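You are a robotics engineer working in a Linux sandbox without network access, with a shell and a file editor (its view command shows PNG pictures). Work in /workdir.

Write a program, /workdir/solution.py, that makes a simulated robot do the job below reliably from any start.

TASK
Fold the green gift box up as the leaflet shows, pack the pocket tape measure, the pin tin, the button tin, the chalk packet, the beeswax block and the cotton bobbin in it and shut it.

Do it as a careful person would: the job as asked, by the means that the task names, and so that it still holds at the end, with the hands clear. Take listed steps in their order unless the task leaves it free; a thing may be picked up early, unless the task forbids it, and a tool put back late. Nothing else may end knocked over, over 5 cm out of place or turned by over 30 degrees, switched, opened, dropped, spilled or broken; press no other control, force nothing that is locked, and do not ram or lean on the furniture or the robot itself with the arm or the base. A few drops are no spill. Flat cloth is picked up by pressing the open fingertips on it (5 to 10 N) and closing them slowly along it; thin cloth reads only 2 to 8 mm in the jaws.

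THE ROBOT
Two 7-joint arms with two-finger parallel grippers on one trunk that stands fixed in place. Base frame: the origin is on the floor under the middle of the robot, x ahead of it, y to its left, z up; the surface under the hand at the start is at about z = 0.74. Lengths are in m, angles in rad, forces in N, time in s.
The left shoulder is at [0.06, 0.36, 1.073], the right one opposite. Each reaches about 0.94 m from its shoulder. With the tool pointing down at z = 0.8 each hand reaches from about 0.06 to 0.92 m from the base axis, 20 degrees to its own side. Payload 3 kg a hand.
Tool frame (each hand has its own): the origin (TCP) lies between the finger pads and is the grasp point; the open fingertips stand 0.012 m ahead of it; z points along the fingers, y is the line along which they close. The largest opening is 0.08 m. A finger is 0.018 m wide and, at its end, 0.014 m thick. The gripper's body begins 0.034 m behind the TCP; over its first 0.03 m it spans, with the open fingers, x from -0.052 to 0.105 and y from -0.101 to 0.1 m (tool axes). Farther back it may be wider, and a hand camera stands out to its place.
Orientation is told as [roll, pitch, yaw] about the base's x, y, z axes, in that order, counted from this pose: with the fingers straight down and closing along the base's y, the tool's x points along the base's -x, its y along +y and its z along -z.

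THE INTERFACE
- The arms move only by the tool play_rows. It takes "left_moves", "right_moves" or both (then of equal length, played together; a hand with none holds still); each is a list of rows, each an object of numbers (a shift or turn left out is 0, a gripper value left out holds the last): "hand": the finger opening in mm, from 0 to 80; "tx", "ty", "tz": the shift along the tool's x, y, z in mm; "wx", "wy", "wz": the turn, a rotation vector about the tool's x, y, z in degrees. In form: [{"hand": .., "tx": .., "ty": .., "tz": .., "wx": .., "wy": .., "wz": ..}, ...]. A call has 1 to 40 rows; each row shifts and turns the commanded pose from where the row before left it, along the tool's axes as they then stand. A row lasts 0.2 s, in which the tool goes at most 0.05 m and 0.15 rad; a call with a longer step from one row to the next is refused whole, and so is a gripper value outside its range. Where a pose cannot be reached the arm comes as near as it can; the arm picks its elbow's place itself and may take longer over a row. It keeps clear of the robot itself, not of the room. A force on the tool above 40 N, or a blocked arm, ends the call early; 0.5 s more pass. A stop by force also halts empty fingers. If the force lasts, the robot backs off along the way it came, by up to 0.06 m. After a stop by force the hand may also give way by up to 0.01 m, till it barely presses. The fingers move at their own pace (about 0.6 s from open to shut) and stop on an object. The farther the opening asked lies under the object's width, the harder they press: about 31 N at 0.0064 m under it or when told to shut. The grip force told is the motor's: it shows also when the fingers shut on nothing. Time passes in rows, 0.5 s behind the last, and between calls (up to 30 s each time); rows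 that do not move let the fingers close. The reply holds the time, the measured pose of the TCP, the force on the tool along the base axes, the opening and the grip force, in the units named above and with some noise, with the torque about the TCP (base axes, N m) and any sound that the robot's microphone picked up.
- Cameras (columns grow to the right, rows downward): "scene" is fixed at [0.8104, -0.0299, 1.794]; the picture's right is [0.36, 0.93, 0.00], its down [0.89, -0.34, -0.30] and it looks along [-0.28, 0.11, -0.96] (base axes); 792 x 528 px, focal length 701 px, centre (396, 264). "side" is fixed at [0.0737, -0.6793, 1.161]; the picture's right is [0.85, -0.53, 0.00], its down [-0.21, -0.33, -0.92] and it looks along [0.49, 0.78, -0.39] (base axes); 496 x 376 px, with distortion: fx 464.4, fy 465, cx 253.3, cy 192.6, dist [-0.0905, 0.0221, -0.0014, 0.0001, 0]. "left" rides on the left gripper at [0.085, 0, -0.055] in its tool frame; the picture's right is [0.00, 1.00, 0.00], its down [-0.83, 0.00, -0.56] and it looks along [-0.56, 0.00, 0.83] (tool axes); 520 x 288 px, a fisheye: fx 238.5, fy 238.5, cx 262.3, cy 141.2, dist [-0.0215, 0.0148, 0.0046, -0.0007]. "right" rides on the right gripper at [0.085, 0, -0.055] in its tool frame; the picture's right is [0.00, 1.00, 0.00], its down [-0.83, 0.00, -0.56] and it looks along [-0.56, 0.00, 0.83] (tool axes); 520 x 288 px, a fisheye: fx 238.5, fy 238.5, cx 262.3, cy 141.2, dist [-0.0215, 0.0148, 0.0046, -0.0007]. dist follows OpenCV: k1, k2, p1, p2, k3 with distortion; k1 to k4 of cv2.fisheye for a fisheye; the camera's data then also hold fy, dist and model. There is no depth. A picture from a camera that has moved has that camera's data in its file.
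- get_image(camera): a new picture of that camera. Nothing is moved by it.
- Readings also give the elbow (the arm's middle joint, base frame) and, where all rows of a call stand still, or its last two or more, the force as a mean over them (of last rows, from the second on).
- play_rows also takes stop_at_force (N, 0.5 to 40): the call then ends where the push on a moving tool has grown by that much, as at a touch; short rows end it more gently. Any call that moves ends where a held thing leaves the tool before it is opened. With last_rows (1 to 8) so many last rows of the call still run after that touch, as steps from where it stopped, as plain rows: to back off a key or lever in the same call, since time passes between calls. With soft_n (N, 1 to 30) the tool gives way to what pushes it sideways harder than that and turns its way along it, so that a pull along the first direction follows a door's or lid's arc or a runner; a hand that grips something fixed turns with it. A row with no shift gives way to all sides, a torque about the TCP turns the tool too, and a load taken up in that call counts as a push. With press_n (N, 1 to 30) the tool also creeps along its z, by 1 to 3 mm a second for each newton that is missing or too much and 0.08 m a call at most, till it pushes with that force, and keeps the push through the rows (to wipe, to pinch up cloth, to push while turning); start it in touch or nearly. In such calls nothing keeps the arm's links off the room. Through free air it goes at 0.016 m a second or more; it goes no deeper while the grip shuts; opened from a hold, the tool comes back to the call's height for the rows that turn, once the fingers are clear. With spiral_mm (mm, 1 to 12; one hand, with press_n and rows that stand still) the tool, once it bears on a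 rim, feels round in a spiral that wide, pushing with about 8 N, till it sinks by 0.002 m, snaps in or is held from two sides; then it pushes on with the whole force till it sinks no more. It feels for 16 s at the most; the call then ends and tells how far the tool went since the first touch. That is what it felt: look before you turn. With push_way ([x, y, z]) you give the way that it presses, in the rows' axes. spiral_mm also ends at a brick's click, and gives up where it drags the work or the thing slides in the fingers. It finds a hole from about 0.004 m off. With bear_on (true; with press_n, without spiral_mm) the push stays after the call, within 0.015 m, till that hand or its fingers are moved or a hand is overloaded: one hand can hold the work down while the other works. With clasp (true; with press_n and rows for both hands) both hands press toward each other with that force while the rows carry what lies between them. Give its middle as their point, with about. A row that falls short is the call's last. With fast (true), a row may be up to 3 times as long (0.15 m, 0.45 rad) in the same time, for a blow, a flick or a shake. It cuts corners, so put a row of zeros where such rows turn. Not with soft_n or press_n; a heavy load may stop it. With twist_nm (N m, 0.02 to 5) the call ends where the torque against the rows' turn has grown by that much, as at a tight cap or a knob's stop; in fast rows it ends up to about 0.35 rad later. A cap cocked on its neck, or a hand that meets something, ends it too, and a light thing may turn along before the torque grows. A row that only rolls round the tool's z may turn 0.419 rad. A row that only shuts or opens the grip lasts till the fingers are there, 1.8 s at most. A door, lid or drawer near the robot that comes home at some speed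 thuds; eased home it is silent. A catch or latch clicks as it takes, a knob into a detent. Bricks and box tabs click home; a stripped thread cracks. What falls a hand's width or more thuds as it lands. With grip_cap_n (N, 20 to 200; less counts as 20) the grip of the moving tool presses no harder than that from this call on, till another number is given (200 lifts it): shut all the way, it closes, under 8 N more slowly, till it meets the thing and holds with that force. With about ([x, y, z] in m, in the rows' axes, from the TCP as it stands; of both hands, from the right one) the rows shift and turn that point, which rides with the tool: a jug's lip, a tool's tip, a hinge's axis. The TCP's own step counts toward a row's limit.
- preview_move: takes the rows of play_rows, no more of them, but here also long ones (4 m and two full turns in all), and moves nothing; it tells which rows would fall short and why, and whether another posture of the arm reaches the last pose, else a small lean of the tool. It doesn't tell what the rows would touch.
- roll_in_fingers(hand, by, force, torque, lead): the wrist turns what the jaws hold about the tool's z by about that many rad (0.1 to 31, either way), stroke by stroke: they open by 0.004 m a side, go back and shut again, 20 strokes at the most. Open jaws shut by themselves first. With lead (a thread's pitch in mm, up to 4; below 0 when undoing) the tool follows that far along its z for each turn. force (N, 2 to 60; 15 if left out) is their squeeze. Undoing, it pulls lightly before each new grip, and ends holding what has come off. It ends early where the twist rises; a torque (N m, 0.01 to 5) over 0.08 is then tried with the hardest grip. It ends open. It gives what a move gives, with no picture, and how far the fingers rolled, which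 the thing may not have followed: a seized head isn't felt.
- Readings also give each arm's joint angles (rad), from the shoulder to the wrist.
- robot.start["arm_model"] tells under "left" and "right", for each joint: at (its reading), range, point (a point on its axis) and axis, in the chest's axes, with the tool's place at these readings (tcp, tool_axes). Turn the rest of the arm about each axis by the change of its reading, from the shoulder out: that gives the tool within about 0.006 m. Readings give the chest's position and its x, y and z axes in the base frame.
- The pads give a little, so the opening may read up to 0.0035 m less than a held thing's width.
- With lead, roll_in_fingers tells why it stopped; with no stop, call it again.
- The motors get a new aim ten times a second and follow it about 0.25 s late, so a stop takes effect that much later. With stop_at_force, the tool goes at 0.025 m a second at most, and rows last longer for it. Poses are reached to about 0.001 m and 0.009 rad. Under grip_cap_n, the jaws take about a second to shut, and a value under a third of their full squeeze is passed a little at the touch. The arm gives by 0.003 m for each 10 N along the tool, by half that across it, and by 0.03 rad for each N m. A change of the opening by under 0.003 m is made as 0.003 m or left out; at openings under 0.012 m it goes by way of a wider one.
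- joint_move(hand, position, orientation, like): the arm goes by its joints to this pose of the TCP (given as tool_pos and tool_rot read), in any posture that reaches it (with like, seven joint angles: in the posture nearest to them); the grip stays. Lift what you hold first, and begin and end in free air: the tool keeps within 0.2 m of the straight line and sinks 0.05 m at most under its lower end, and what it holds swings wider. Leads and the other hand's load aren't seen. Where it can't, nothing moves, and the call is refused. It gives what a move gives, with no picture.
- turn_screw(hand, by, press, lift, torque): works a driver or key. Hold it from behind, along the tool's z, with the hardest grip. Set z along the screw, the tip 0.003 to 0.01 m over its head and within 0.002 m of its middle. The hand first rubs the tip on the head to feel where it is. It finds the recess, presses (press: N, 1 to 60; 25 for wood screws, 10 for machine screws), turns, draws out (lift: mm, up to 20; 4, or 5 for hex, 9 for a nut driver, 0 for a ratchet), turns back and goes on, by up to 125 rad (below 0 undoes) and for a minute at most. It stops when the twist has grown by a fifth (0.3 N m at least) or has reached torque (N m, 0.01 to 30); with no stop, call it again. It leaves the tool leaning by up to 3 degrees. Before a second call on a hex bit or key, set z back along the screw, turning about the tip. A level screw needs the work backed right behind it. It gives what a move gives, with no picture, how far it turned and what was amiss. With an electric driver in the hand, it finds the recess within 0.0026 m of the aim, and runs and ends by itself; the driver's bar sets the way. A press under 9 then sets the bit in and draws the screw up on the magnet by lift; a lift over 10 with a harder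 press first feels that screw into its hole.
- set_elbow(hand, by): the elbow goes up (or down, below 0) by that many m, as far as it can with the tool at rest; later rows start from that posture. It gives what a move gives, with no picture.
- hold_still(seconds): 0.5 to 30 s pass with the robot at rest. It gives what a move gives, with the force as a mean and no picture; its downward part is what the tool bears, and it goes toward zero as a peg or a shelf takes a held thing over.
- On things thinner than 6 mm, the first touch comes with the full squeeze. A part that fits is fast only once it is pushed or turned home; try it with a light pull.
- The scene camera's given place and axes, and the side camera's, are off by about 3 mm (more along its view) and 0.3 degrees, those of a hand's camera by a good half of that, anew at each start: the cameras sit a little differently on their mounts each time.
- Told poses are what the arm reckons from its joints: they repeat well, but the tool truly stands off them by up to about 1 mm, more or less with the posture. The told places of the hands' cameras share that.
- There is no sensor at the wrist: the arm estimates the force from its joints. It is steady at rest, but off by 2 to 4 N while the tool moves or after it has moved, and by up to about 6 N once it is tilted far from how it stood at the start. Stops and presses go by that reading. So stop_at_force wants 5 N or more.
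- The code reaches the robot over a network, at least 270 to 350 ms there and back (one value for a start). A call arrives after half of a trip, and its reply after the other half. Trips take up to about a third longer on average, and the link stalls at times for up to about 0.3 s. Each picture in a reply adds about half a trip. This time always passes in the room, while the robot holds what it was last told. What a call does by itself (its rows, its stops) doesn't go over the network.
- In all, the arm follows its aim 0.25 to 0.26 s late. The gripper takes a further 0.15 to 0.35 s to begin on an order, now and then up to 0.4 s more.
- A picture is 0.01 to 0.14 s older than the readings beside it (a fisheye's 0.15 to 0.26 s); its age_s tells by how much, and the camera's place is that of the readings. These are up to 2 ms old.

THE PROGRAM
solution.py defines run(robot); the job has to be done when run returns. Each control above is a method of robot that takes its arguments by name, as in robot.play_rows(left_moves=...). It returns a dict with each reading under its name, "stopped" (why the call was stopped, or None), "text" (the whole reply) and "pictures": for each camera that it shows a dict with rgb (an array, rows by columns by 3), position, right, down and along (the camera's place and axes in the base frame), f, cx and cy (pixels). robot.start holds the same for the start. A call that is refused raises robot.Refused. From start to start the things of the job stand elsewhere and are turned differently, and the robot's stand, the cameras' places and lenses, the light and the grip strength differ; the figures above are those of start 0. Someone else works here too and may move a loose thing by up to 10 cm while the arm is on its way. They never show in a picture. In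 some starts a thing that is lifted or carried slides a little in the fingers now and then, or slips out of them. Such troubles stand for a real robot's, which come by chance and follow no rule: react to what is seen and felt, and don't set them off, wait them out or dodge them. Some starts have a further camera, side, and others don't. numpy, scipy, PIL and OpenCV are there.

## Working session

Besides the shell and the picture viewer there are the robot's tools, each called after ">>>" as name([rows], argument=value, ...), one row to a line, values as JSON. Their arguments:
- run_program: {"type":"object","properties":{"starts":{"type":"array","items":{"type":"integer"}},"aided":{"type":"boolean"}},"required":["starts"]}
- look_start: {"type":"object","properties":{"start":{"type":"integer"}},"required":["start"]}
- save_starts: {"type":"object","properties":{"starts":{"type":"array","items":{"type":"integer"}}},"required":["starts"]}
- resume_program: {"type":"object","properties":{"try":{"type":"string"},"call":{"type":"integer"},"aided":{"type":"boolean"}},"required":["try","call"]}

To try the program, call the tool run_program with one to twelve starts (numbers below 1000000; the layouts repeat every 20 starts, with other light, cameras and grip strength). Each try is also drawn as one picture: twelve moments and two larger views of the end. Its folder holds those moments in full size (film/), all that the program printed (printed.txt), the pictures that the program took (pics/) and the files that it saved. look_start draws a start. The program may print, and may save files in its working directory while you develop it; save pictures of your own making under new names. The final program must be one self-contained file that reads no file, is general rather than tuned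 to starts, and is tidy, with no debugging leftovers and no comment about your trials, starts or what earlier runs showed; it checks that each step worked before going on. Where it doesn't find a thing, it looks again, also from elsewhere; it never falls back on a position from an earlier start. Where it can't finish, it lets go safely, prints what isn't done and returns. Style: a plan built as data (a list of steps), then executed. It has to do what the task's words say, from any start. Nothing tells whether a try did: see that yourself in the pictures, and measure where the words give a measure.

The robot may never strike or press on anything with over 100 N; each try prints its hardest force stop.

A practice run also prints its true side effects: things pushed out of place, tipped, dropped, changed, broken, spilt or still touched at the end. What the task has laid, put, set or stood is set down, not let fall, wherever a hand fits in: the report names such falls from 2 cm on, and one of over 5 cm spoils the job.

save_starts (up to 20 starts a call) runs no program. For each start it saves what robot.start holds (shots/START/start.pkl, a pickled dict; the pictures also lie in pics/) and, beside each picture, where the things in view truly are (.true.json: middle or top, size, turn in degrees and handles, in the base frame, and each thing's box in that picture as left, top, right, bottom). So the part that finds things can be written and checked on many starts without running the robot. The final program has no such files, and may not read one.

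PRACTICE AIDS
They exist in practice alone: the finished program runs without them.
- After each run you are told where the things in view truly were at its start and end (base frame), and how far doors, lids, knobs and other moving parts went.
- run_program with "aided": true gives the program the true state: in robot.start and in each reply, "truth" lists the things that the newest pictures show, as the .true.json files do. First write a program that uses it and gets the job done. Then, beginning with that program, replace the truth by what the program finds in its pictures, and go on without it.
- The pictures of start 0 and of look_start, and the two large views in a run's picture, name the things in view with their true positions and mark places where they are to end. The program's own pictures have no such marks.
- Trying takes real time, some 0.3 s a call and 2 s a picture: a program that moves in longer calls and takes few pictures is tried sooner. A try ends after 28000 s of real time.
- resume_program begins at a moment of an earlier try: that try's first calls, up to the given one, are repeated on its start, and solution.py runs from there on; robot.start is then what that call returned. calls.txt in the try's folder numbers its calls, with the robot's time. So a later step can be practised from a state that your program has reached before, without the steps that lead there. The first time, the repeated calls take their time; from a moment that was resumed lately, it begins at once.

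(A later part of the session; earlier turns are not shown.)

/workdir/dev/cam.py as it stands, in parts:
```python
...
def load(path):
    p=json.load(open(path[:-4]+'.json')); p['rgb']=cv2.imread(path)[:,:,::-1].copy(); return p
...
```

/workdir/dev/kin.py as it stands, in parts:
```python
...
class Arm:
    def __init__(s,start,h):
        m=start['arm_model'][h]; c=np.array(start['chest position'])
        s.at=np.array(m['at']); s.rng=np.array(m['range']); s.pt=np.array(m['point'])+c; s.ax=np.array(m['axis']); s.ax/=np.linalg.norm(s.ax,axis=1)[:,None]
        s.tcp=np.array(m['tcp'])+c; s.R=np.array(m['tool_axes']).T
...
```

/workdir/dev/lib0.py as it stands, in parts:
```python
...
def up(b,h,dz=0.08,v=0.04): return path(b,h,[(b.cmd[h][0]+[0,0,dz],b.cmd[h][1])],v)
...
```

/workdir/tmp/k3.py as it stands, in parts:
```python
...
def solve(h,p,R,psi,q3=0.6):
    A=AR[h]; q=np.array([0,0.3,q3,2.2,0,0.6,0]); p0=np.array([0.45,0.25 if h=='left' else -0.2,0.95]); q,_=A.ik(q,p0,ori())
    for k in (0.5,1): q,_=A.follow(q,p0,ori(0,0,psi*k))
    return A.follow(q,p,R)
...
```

View /workdir/tmp/a.jpg

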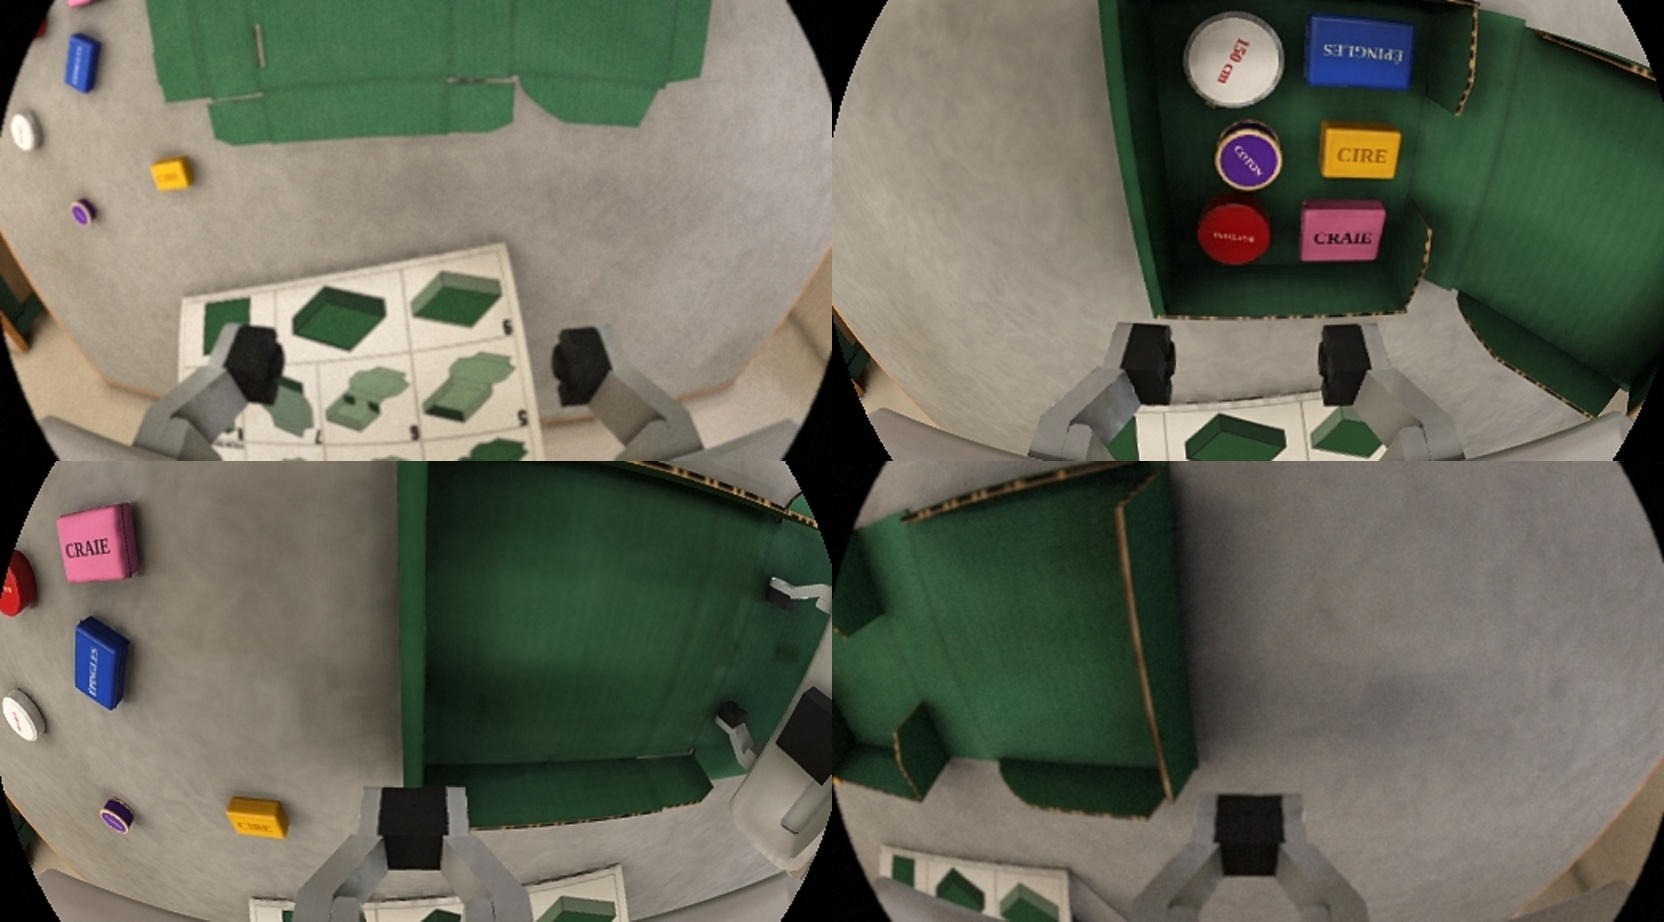

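```bash
cd /workdir; mkdir -p src; cat > src/p1_base.py <<'E'
"""Folds the green gift box, packs the six sewing things in it and shuts it.

Lengths are in mm and angles in degrees, except where they pass to or from the robot.
The box frame has its origin under the middle of the box's floor, Y toward the lid, X across and Z up.
"""
from dataclasses import dataclass, field, replace

import cv2
import numpy as np
from scipy.ndimage import map_coordinates
from scipy.spatial.transform import Rotation

TABLE = 740.0
EX, EY, EZ = np.eye(3)


class Trouble(Exception):
    """A step did not work."""


def turn(axis, degrees):
    return Rotation.from_rotvec(np.radians(degrees) * np.asarray(axis, float)).as_matrix()


def cos(degrees):
    return np.cos(np.radians(degrees))


def sin(degrees):
    return np.sin(np.radians(degrees))


def wrap(degrees, period=360):
    return (degrees + period / 2) % period - period / 2


def sweep(start, end, step):
    """Values from start to end, both included, at most step apart."""
    return np.linspace(start, end, int(np.ceil(abs(end - start) / step)) + 1)


E
cat > src/p2_model.py <<'E'
# ---------------------------------------------------------------- the box

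CARD = 3.0
FLOOR_X, FLOOR_Y = 91.5, 81.6       # creases round the floor
WALL = 50.0                         # height of the walls
EAR_Y = 78.4                        # creases of the ears
LID_X, LID_Y, FLAP_Y = 87.2, 131.7, 284.5
WING, FLAP, FRONT = 41.8, 41.5, 105.4       # lengths from crease to free edge


@dataclass
class Panel:
    parent: str
    hinge: tuple        # a point of the crease in the flat blank
    out: tuple          # the way in which the panel leaves the crease
    outline: list       # anticlockwise


def make_panels():
    def across(*half):
        return list(half) + [(-x, y) for x, y in reversed(half)]

    panels = {
        'floor': Panel(None, (0, 0), (0, 1), across((FLOOR_X, -FLOOR_Y), (FLOOR_X, FLOOR_Y))),
        'front wall': Panel('floor', (0, -FLOOR_Y), (0, -1), across((92, -131.5), (92, -FLOOR_Y))),
        'wall top': Panel('front wall', (0, -131.5), (0, -1), across((88, -138.2), (88, -131.5))),
        'inner wall': Panel('wall top', (0, -138.2), (0, -1), across((86, -187), (88, -138.2))),
        'back wall': Panel('floor', (0, FLOOR_Y), (0, 1), across((92, FLOOR_Y), (92, LID_Y))),
        'lid': Panel('back wall', (0, LID_Y), (0, 1), across((LID_X, LID_Y), (LID_X, FLAP_Y))),
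        'flap': Panel('lid', (0, FLAP_Y), (0, 1), across((81, FLAP_Y), (81, 308), (71, 326))),
    }
    for s, side in ((1, 'far'), (-1, 'near')):
        def mirrored(*points):
            return [(s * x, y) for x, y in points[::s]]

        wall = f'{side} side'
        panels[wall] = Panel('floor', (s * FLOOR_X, 0), (s, 0), mirrored(
            (FLOOR_X, -EAR_Y), (141.5, -EAR_Y), (141.5, EAR_Y), (FLOOR_X, EAR_Y)))
        panels[f'{side} front ear'] = Panel(wall, (0, -EAR_Y), (0, -1), mirrored(
            (94.5, -138), (130, -138), (140, -120), (140, -EAR_Y), (94.5, -EAR_Y)))
        panels[f'{side} back ear'] = Panel(wall, (0, EAR_Y), (0, 1), mirrored(
            (94.5, EAR_Y), (140, EAR_Y), (140, 117), (130, 135), (94.5, 135)))
        panels[f'{side} wing'] = Panel('lid', (s * LID_X, 0), (s, 0), mirrored(
            (LID_X, 137), (110, 146), (124, 165), (129, 187), (129, 262), (113, 278), (LID_X, 278)))
    return panels


PANELS = make_panels()


@dataclass
class Box:
    """Where the box stands and how far each crease is folded."""
    x: float
    y: float
    yaw: float
    fold: dict = field(default_factory=dict)

    @property
    def axes(self):
        return turn(EZ, self.yaw)

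    def to_base(self, points):
        return np.asarray(points, float) @ self.axes.T + (self.x, self.y, TABLE)

    def to_box(self, points):
        return (np.asarray(points, float) - (self.x, self.y, TABLE)) @ self.axes

    def folded(self, angles):
        return replace(self, fold={**self.fold, **angles})

    def frames(self):
        """For each panel, the turn and shift that take it from the flat blank to the base frame."""
        frames = {None: (self.axes, np.array([self.x, self.y, TABLE]))}
        for name, panel in PANELS.items():
            rot = turn(np.cross([*panel.out, 0], EZ), self.fold.get(name, 0))
            hinge = np.array([*panel.hinge, CARD / 2])
            parent_rot, parent_shift = frames[panel.parent]
            frames[name] = parent_rot @ rot, parent_rot @ (hinge - rot @ hinge) + parent_shift
        return frames

    def place(self, names, points):
        """Base-frame places of points of the flat blank, each riding on its named panel."""
        placed = np.empty_like(points)
        for name, (rot, shift) in self.frames().items():
            placed[names == name] = points[names == name] @ rot.T + shift
        return placed

    def first_hit(self, eye, rays):
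        """How many lengths along each ray from the eye the card is met; inf where it is not."""
        first = np.full(len(rays), np.inf)
        frames = self.frames()
        for name, panel in PANELS.items():
            rot, shift = frames[name]
            start, way = (eye - shift) @ rot, rays @ rot
            corners = np.array(panel.outline)
            sides = np.roll(corners, -1, 0) - corners
            for face in (0, CARD):
                depth = (face - start[2]) / (way[:, 2] + 1e-12)
                to = (start[:2] + depth[:, None] * way[:, :2])[:, None] - corners
                inside = (sides[:, 0] * to[..., 1] >= sides[:, 1] * to[..., 0]).all(1) & (depth > 0)
                first[inside] = np.minimum(first, depth)[inside]
        return first

    def rim(self, eye, only=PANELS, step=5):
        """Points along the panels' outlines, on the faces turned to the eye: names, points and outward ways."""
        names, points, ways = [], [], []
        frames = self.frames()
        for name in only:
            rot, shift = frames[name]
            face = CARD if ((eye - shift) @ rot)[2] > CARD / 2 else 0
            corners = np.array([(x, y, face) for x, y in PANELS[name].outline], float)
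            for a, b in zip(corners, np.roll(corners, -1, 0)):
                length = np.linalg.norm(b - a)
                for along in np.arange(3 + (length - 6) % step / 2, length - 2.9, step):
                    names.append(name)
                    points.append(a + (b - a) * along / length)
                    ways.append(np.cross((b - a) / length, EZ))
        return np.array(names), np.array(points), np.array(ways)


E
cat > src/p3_view.py <<'E'
# ---------------------------------------------------------------- pictures

class View:
    """One picture and its camera. mount corrects the camera's told place (mm) and axes (degrees)."""

    def __init__(self, picture, mount=np.zeros(6)):
        self.picture = picture
        self.rgb = np.asarray(picture['rgb'], np.float32)
        red, green, blue = np.moveaxis(cv2.GaussianBlur(self.rgb, (0, 0), 0.7), 2, 0)
        self.green = green - (red + blue) / 2
        self.is_card = np.clip(((green - np.maximum(red, blue)) / (green + 8) - 0.08) / 0.12, 0, 1)
        self.free = np.ones(self.green.shape, np.uint8)
        self.free[cv2.dilate((self.rgb.max(2) < 6).astype(np.uint8), np.ones((3, 3))) > 0] = 0
        self.remount(mount)

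    def remount(self, mount):
        told = np.array([self.picture[k] for k in ('right', 'down', 'along')], float)
        self.eye = 1000 * np.asarray(self.picture['position']) + mount[:3] @ told
        self.axes = turn(mount[3:], 1) @ told

    def project(self, points):
        p = self.picture
        x, y, z = np.moveaxis((np.asarray(points, float) - self.eye) @ self.axes.T, -1, 0)
        if p.get('model') == 'fisheye':
            r = np.hypot(x, y) + 1e-9
            angle = np.minimum(np.arctan2(r, z), 1.5)
            scale = angle * np.polyval([*p['dist'][::-1], 1], angle ** 2) / r
            u, v = x * scale, y * scale
        else:
            u, v = x / np.maximum(z, 1), y / np.maximum(z, 1)
            if 'dist' in p:
                k1, k2, p1, p2, k3 = p['dist']
                r2 = np.minimum(u * u + v * v, 1.5)
                scale = np.polyval([k3, k2, k1, 1], r2)
                u, v = (u * scale + 2 * p1 * u * v + p2 * (r2 + 2 * u * u),
                        v * scale + p1 * (r2 + 2 * v * v) + 2 * p2 * u * v)
        return np.stack([p['f'] * u + p['cx'], p.get('fy', p['f']) * v + p['cy']], -1)

    @staticmethod
    def sample(image, pixels, outside=0):
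        return map_coordinates(image, [pixels[..., 1], pixels[..., 0]], float, order=1, cval=outside)

    def shows(self, pixels):
        return self.sample(self.free, pixels) > 0.99

    def hide(self, corners):
        """Marks what lies behind the convex body with these corners as not seen."""
        corners = np.asarray(corners)
        steps = np.linspace(0, 1, 7)[:, None, None, None]
        points = (corners[:, None] * steps + corners * (1 - steps)).reshape(-1, 3)
        points = points[(points - self.eye) @ self.axes[2] > 5]
        if len(points) > 2:
            hull = cv2.convexHull(np.clip(self.project(points), -3000, 3000).astype(np.int32))
            cv2.fillConvexPoly(self.free, hull, 0)

    def from_above(self, grid):
        """The picture's colours at a grid of points, and where they are seen."""
        pixels = self.project(grid).astype(np.float32)
        return cv2.remap(self.rgb, pixels[..., 0], pixels[..., 1], cv2.INTER_LINEAR), self.shows(pixels)


def level_grid(x0, x1, y0, y1, z, step):
    xs, ys = np.meshgrid(np.arange(x0, x1, step), np.arange(y0, y1, step), indexing='ij')
    return np.stack([xs, ys, np.full(xs.shape, z)], -1).astype(float)


# ---------------------------------------------------------------- finding the box

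def rim_pixels(view, box, names, points, ways):
    """Pixels of rim points, and the unit normals that lead out of their panels in the picture."""
    pixels = view.project(box.place(names, points))
    along = view.project(box.place(names, points + np.cross(EZ, ways))) - pixels
    out = view.project(box.place(names, points + ways)) - pixels
    normals = along[:, ::-1] * (1, -1) / (np.linalg.norm(along, axis=1, keepdims=True) + 1e-9)
    return pixels, normals * np.sign((normals * out).sum(1))[:, None]


def silhouette(view, box):
    """The rim points at which the card ends against what lies behind the box."""
    names, points, ways = box.rim(view.eye)
    pixels, normals = rim_pixels(view, box, names, points, ways)
    rays = box.place(names, points) - view.eye
    across = np.cross(box.place(names, points + np.cross(EZ, ways)) - view.eye - rays, rays)
    across *= (np.linalg.norm(rays, axis=1) / view.picture['f'] / np.linalg.norm(across, axis=1))[:, None]
    across *= np.sign(((view.project(view.eye + rays + across) - pixels) * normals).sum(1))[:, None]
    keep = view.shows(pixels - 3 * normals) & view.shows(pixels + 3 * normals)
    keep &= box.first_hit(view.eye, rays - 0.3 * across) > 0.97
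    keep &= np.isfinite(box.first_hit(view.eye, rays - 3 * across))
    for gap in (3, 6):
        keep &= np.isinf(box.first_hit(view.eye, rays + gap * across))
    return names[keep], points[keep], ways[keep]


def find_edges(view, pixels, normals, reach):
    """How far along each normal the green ends, in pixels; nan where it doesn't within reach."""
    steps = np.arange(-reach - 3, reach + 3.01, 0.25)
    lines = pixels[:, None] + steps[:, None] * normals[:, None]
    green, card = view.sample(view.green, lines), view.sample(view.is_card, lines)
    middle = slice(12, -12)
    fall = (green[:, 8:-16] - green[:, 16:-8]) * (card[:, :-24] > 0.6) * (card[:, 24:] < 0.4)
    best = fall.argmax(1)
    near = np.clip(best[:, None] + np.arange(-6, 7), 0, fall.shape[1] - 1)
    weight = np.maximum(np.take_along_axis(fall, near, 1) - 0.5 * fall.max(1, keepdims=True), 0) + 1e-9
    offsets = (steps[middle][near] * weight).sum(1) / weight.sum(1)
    return np.where((fall.max(1) > 4) & (abs(offsets) < reach - 0.3), offsets, np.nan)


def fit_box(views, box, creases=(), mounts=None, reaches=(9, 6, 4, 3, 3)):
    """Fits the box's place, the named creases and, given mounts, one camera's mount to the views' edges.

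    Returns the box and the share of its silhouette that was found where it should be.
    """
    guess = np.array([box.x, box.y, box.yaw, *(box.fold.get(c, 0) for c in creases),
                      *(() if mounts is None else mounts)])
    spread = np.array([15, 15, 5] + [12] * len(creases) + ([] if mounts is None else [1.5, 1.5, 2.5, 0.2, 0.2, 0.2]))
    prior = guess.copy()

    def state(values):
        for view in views if mounts is not None else ():
            view.remount(values[-6:])
        return replace(box, x=values[0], y=values[1], yaw=values[2]).folded(dict(zip(creases, values[3:])))

    share = 0
    for reach in reaches:
        now, matches, expected = state(guess), [], 0
        for view in views:
            names, points, ways = silhouette(view, now)
            expected += len(names)
            pixels, normals = rim_pixels(view, now, names, points, ways)
            offsets = find_edges(view, pixels, normals, reach)
            ok = np.isfinite(offsets)
            matches.append((view, names[ok], points[ok], (pixels + offsets[:, None] * normals)[ok], normals[ok]))

        def misses(values):
            trial = state(values)
            return np.concatenate([((view.project(trial.place(names, points)) - edges) * normals).sum(1)
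                                   for view, names, points, edges, normals in matches])

        miss = misses(guess)
        if len(miss) < 15:
            return box, 0
        slope = np.column_stack([(misses(guess + 0.01 * unit) - miss) / 0.01 for unit in np.eye(len(guess))])
        step = np.zeros(len(guess))
        for scale in (reach, reach / 2, reach / 3, reach / 4):
            weight = 0.15 / (1 + ((miss + slope @ step) / scale) ** 2) ** 2
            step = np.linalg.solve(slope.T @ (weight[:, None] * slope) + np.diag(spread ** -2.0),
                                   (prior - guess) / spread ** 2 - slope.T @ (weight * miss))
        guess += step
        share = (abs(miss + slope @ step) < 2).sum() / max(expected, 40)
    if mounts is not None:
        mounts[:] = guess[-6:]
    return state(guess), share


def search_box(view, box, span, turn_span):
    """The place within span and turn_span of the box at which its shape fits the picture best."""
    names, points, ways = box.rim(view.eye, step=14)
    inner = box.place(names, points - 7 * ways)
    outer = box.place(names, points + 14 * ways)
    outer = outer[np.isinf(box.first_hit(view.eye, outer - view.eye))]
    evidence = np.where(view.free > 0, view.is_card - 0.5, 0)
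    local = box.to_box(np.vstack([inner, outer]))
    weight = np.r_[np.full(len(inner), 1 / len(inner)), np.full(len(outer), -1 / len(outer))]
    for step, turn_step in ((max(span / 10, 4), 4), (3, 1.5)):
        shifts = level_grid(-span, span + 1, -span, span + 1, 0, step).reshape(-1, 1, 3)
        found = []
        for yaw in box.yaw + sweep(-turn_span, turn_span, turn_step):
            pixels = view.project(replace(box, yaw=yaw).to_base(local) + shifts)
            scores = view.sample(evidence, pixels) @ weight
            found.append((scores.max(), *shifts[scores.argmax(), 0, :2], yaw))
        score, dx, dy, yaw = max(found)
        box, span, turn_span = replace(box, x=box.x + dx, y=box.y + dy, yaw=yaw), step, turn_step
    return box, score


def find_blank(view):
    """The flat blank, from the largest green patch on the table; None if there is none."""
    step = 4
    grid = level_grid(150, 1000, -600, 800, TABLE + CARD, step)
    pixels = view.project(grid)
    green = ((view.sample(view.is_card, pixels) > 0.5) & view.shows(pixels)).astype(np.uint8)
    count, labels, stats, _ = cv2.connectedComponentsWithStats(cv2.morphologyEx(green, cv2.MORPH_OPEN, np.ones((5, 5))))
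    if count < 2 or stats[1:, cv2.CC_STAT_AREA].max() * step ** 2 < 30000:
        return None
    points = grid[labels == 1 + stats[1:, cv2.CC_STAT_AREA].argmax()][:, :2]
    long_way = np.linalg.eigh(np.cov(points.T))[1][:, 1]
    found = []
    for way in (long_way, -long_way):
        x, y = points.mean(0) - 60 * way
        found.append(search_box(view, Box(x, y, np.degrees(np.arctan2(-way[0], way[1]))), 70, 20))
    return max(found, key=lambda pair: pair[1])[0]


def measure_crease(view, box, name, angles):
    """The angle, of those given, at which the panel's free edges show best, and how well they show (0 to 1)."""
    panel = PANELS[name]
    scores = []
    for angle in angles:
        trial = box.folded({name: angle})
        names, points, ways = trial.rim(view.eye, [name], 3)
        free = (points[:, :2] - panel.hinge) @ panel.out > 12
        rays = trial.place(names, points - ways) - view.eye
        pixels, normals = rim_pixels(view, trial, names, points, ways)
        seen = free & (trial.first_hit(view.eye, rays) > 0.96) & view.shows(pixels)
        inside, outside = (view.sample(view.is_card, pixels + gap * normals) for gap in (-2.5, 1.2))
        scores.append(((inside - outside) * seen).sum() / max(seen.sum(), 0.5 * free.sum()))
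    best = np.argmax(scores)
    return angles[best], scores[best]


E
cat > tmp/t1.py <<'E'
import sys,json,pickle,time
exec(''.join(open(f'src/{f}.py').read() for f in('p1_base','p2_model','p3_view')))
def truth(path,name):
    t=json.load(open(path)); t=t if isinstance(t,list) else t.get('things',t)
    return next((x for x in t if x['name']==name),None)
acc=[];res={}
for s in range(20):
    st=pickle.load(open(f'shots/{s}/start.pkl','rb')); t=truth(f'shots/{s}/pics/000_scene.true.json','green gift box'); o=[]
    for c in ('scene','left'):
        t0=time.time(); v=View(st['pictures'][c]); b=find_blank(v)
        if b is None: o.append('none'); continue
        m=np.zeros(6); b2,sh=fit_box([v],b)
        o.append(f"{c} {b2.x-t['centre'][0]*1000:.1f},{b2.y-t['centre'][1]*1000:.1f},{wrap(b2.yaw-t['yaw']):.1f} sh{sh:.2f} {time.time()-t0:.1f}s")
        if c=='left' and sh>0.5:
            b2,sh=fit_box([v],b2,mounts=m); o.append(f'{sh:.2f} {np.round(m,1)}')
            g=b2.to_base(level_grid(-160,160,-210,345,3,0.4)); px=v.project(g); acc.append((v.sample(v.green,px),v.shows(px)*np.linalg.norm(g-v.eye,axis=-1)**-4))
    print(s,*o)
A=sum(a*w for a,w in acc)/(sum(w for a,w in acc)+1e-20); im=cv2.cvtColor(np.clip(A*5+20,0,255).astype(np.uint8),cv2.COLOR_GRAY2BGR)
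for n,p in PANELS.items(): cv2.polylines(im,[np.int32([((y+210)/0.4*16,(x+160)/0.4*16) for x,y in p.outline])],True,(0,0,255),1,8,4)
cv2.imwrite('tmp/a.png',im); np.save('tmp/avg.npy',A)
E
python3 tmp/t1.py
```

```text
0 scene -2.9,-1.2,0.6 sh0.87 0.8s left -2.8,0.2,0.6 sh0.95 0.8s 0.95 [ 0.  -0.   0.2  0.   0.   0. ]
1 scene -16.8,-36.8,40.7 sh0.12 0.7s left -0.8,-0.0,0.4 sh0.96 0.8s 0.97 [ 0.   0.1 -0.3  0.   0.   0. ]
2 scene 3.2,8.3,-0.4 sh0.81 0.7s left -3.2,-1.3,-0.4 sh0.94 0.8s 0.95 [-0.   0.5 -1.9  0.   0.   0. ]
3 scene 8.3,-2.6,-0.2 sh0.65 0.7s left 0.3,0.7,-0.3 sh0.95 0.7s 0.95 [ 0.   0.1 -0.2  0.   0.   0. ]
4 scene -1.7,-5.3,-0.1 sh0.91 0.7s left -1.1,-4.4,-0.4 sh0.91 0.7s 0.94 [-0.   0.3 -1.4  0.  -0.  -0. ]
5 scene -5.8,1.9,-0.4 sh0.83 0.7s left -2.7,-0.4,-0.4 sh0.94 0.7s 0.97 [-0.   0.6 -2.6  0.1  0.   0. ]
6 scene 3.7,0.0,-0.3 sh0.66 0.7s left 2.4,2.9,0.0 sh0.82 0.7s 0.82 [ 0.   0.1 -0.3  0.   0.   0. ]
7 scene -6.6,-6.5,-0.3 sh0.84 0.6s left -2.1,-3.0,-0.2 sh0.95 0.7s 0.95 [-0.  -0.1  0.5  0.   0.   0. ]
8 scene 0.0,4.4,0.2 sh0.71 0.7s left -3.1,0.5,0.0 sh0.91 0.7s 0.91 [ 0.  -0.1  0.3  0.   0.   0. ]
9 scene -7.4,-1.5,-0.4 sh0.85 0.7s left -1.2,-0.7,-0.1 sh0.84 0.7s 0.98 [-0.   0.7 -2.8  0.1 -0.  -0. ]
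10 scene 95.4,92.0,179.5 sh0.34 0.7s left 0.0,1.3,-0.7 sh0.91 0.8s 0.92 [-0.   0.2 -0.7  0.  -0.  -0. ]
11 scene 0.1,3.1,-0.2 sh0.83 0.7s left -2.2,1.8,-0.3 sh0.92 0.8s 0.92 [ 0.  0. -0.  0.  0.  0.]
12 scene -0.6,-6.7,-0.0 sh0.72 0.7s left 7.7,-22.4,-0.3 sh0.44 0.7s
13 scene 4.4,-3.2,0.3 sh0.95 0.7s left -3.1,-0.2,0.4 sh0.96 0.7s 0.96 [-0.   0.2 -1.   0.1 -0.  -0. ]
14 scene 4.6,7.4,0.0 sh0.76 0.6s left -0.5,-1.2,-0.1 sh0.94 0.7s 0.93 [-0.   0.2 -0.8  0.   0.   0. ]
15 scene 2.8,5.0,0.2 sh0.78 0.7s left -4.1,-4.1,0.0 sh0.97 0.7s 0.96 [ 0.   0.  -0.1  0.   0.   0. ]
16 scene -25.8,-34.0,53.3 sh0.12 0.6s left -0.1,-0.1,-0.2 sh0.96 0.7s 0.96 [-0.  -0.3  1.4  0.   0.   0. ]
17 scene -33.9,-38.6,68.6 sh0.06 0.7s left -2.8,1.4,0.4 sh0.93 0.7s 0.93 [-0.   0.2 -0.7  0.  -0.  -0. ]
18 scene -0.1,8.3,-0.2 sh0.77 0.7s left -3.0,-2.3,0.6 sh0.88 0.7s 0.93 [-0.   0.7 -2.9  0.1 -0.  -0. ]
19 scene 4.5,-1.5,-0.3 sh0.82 0.7s left -2.7,0.5,-0.1 sh0.94 0.7s 0.95 [ 0.   0.5 -1.9  0.  -0.  -0. ]
```

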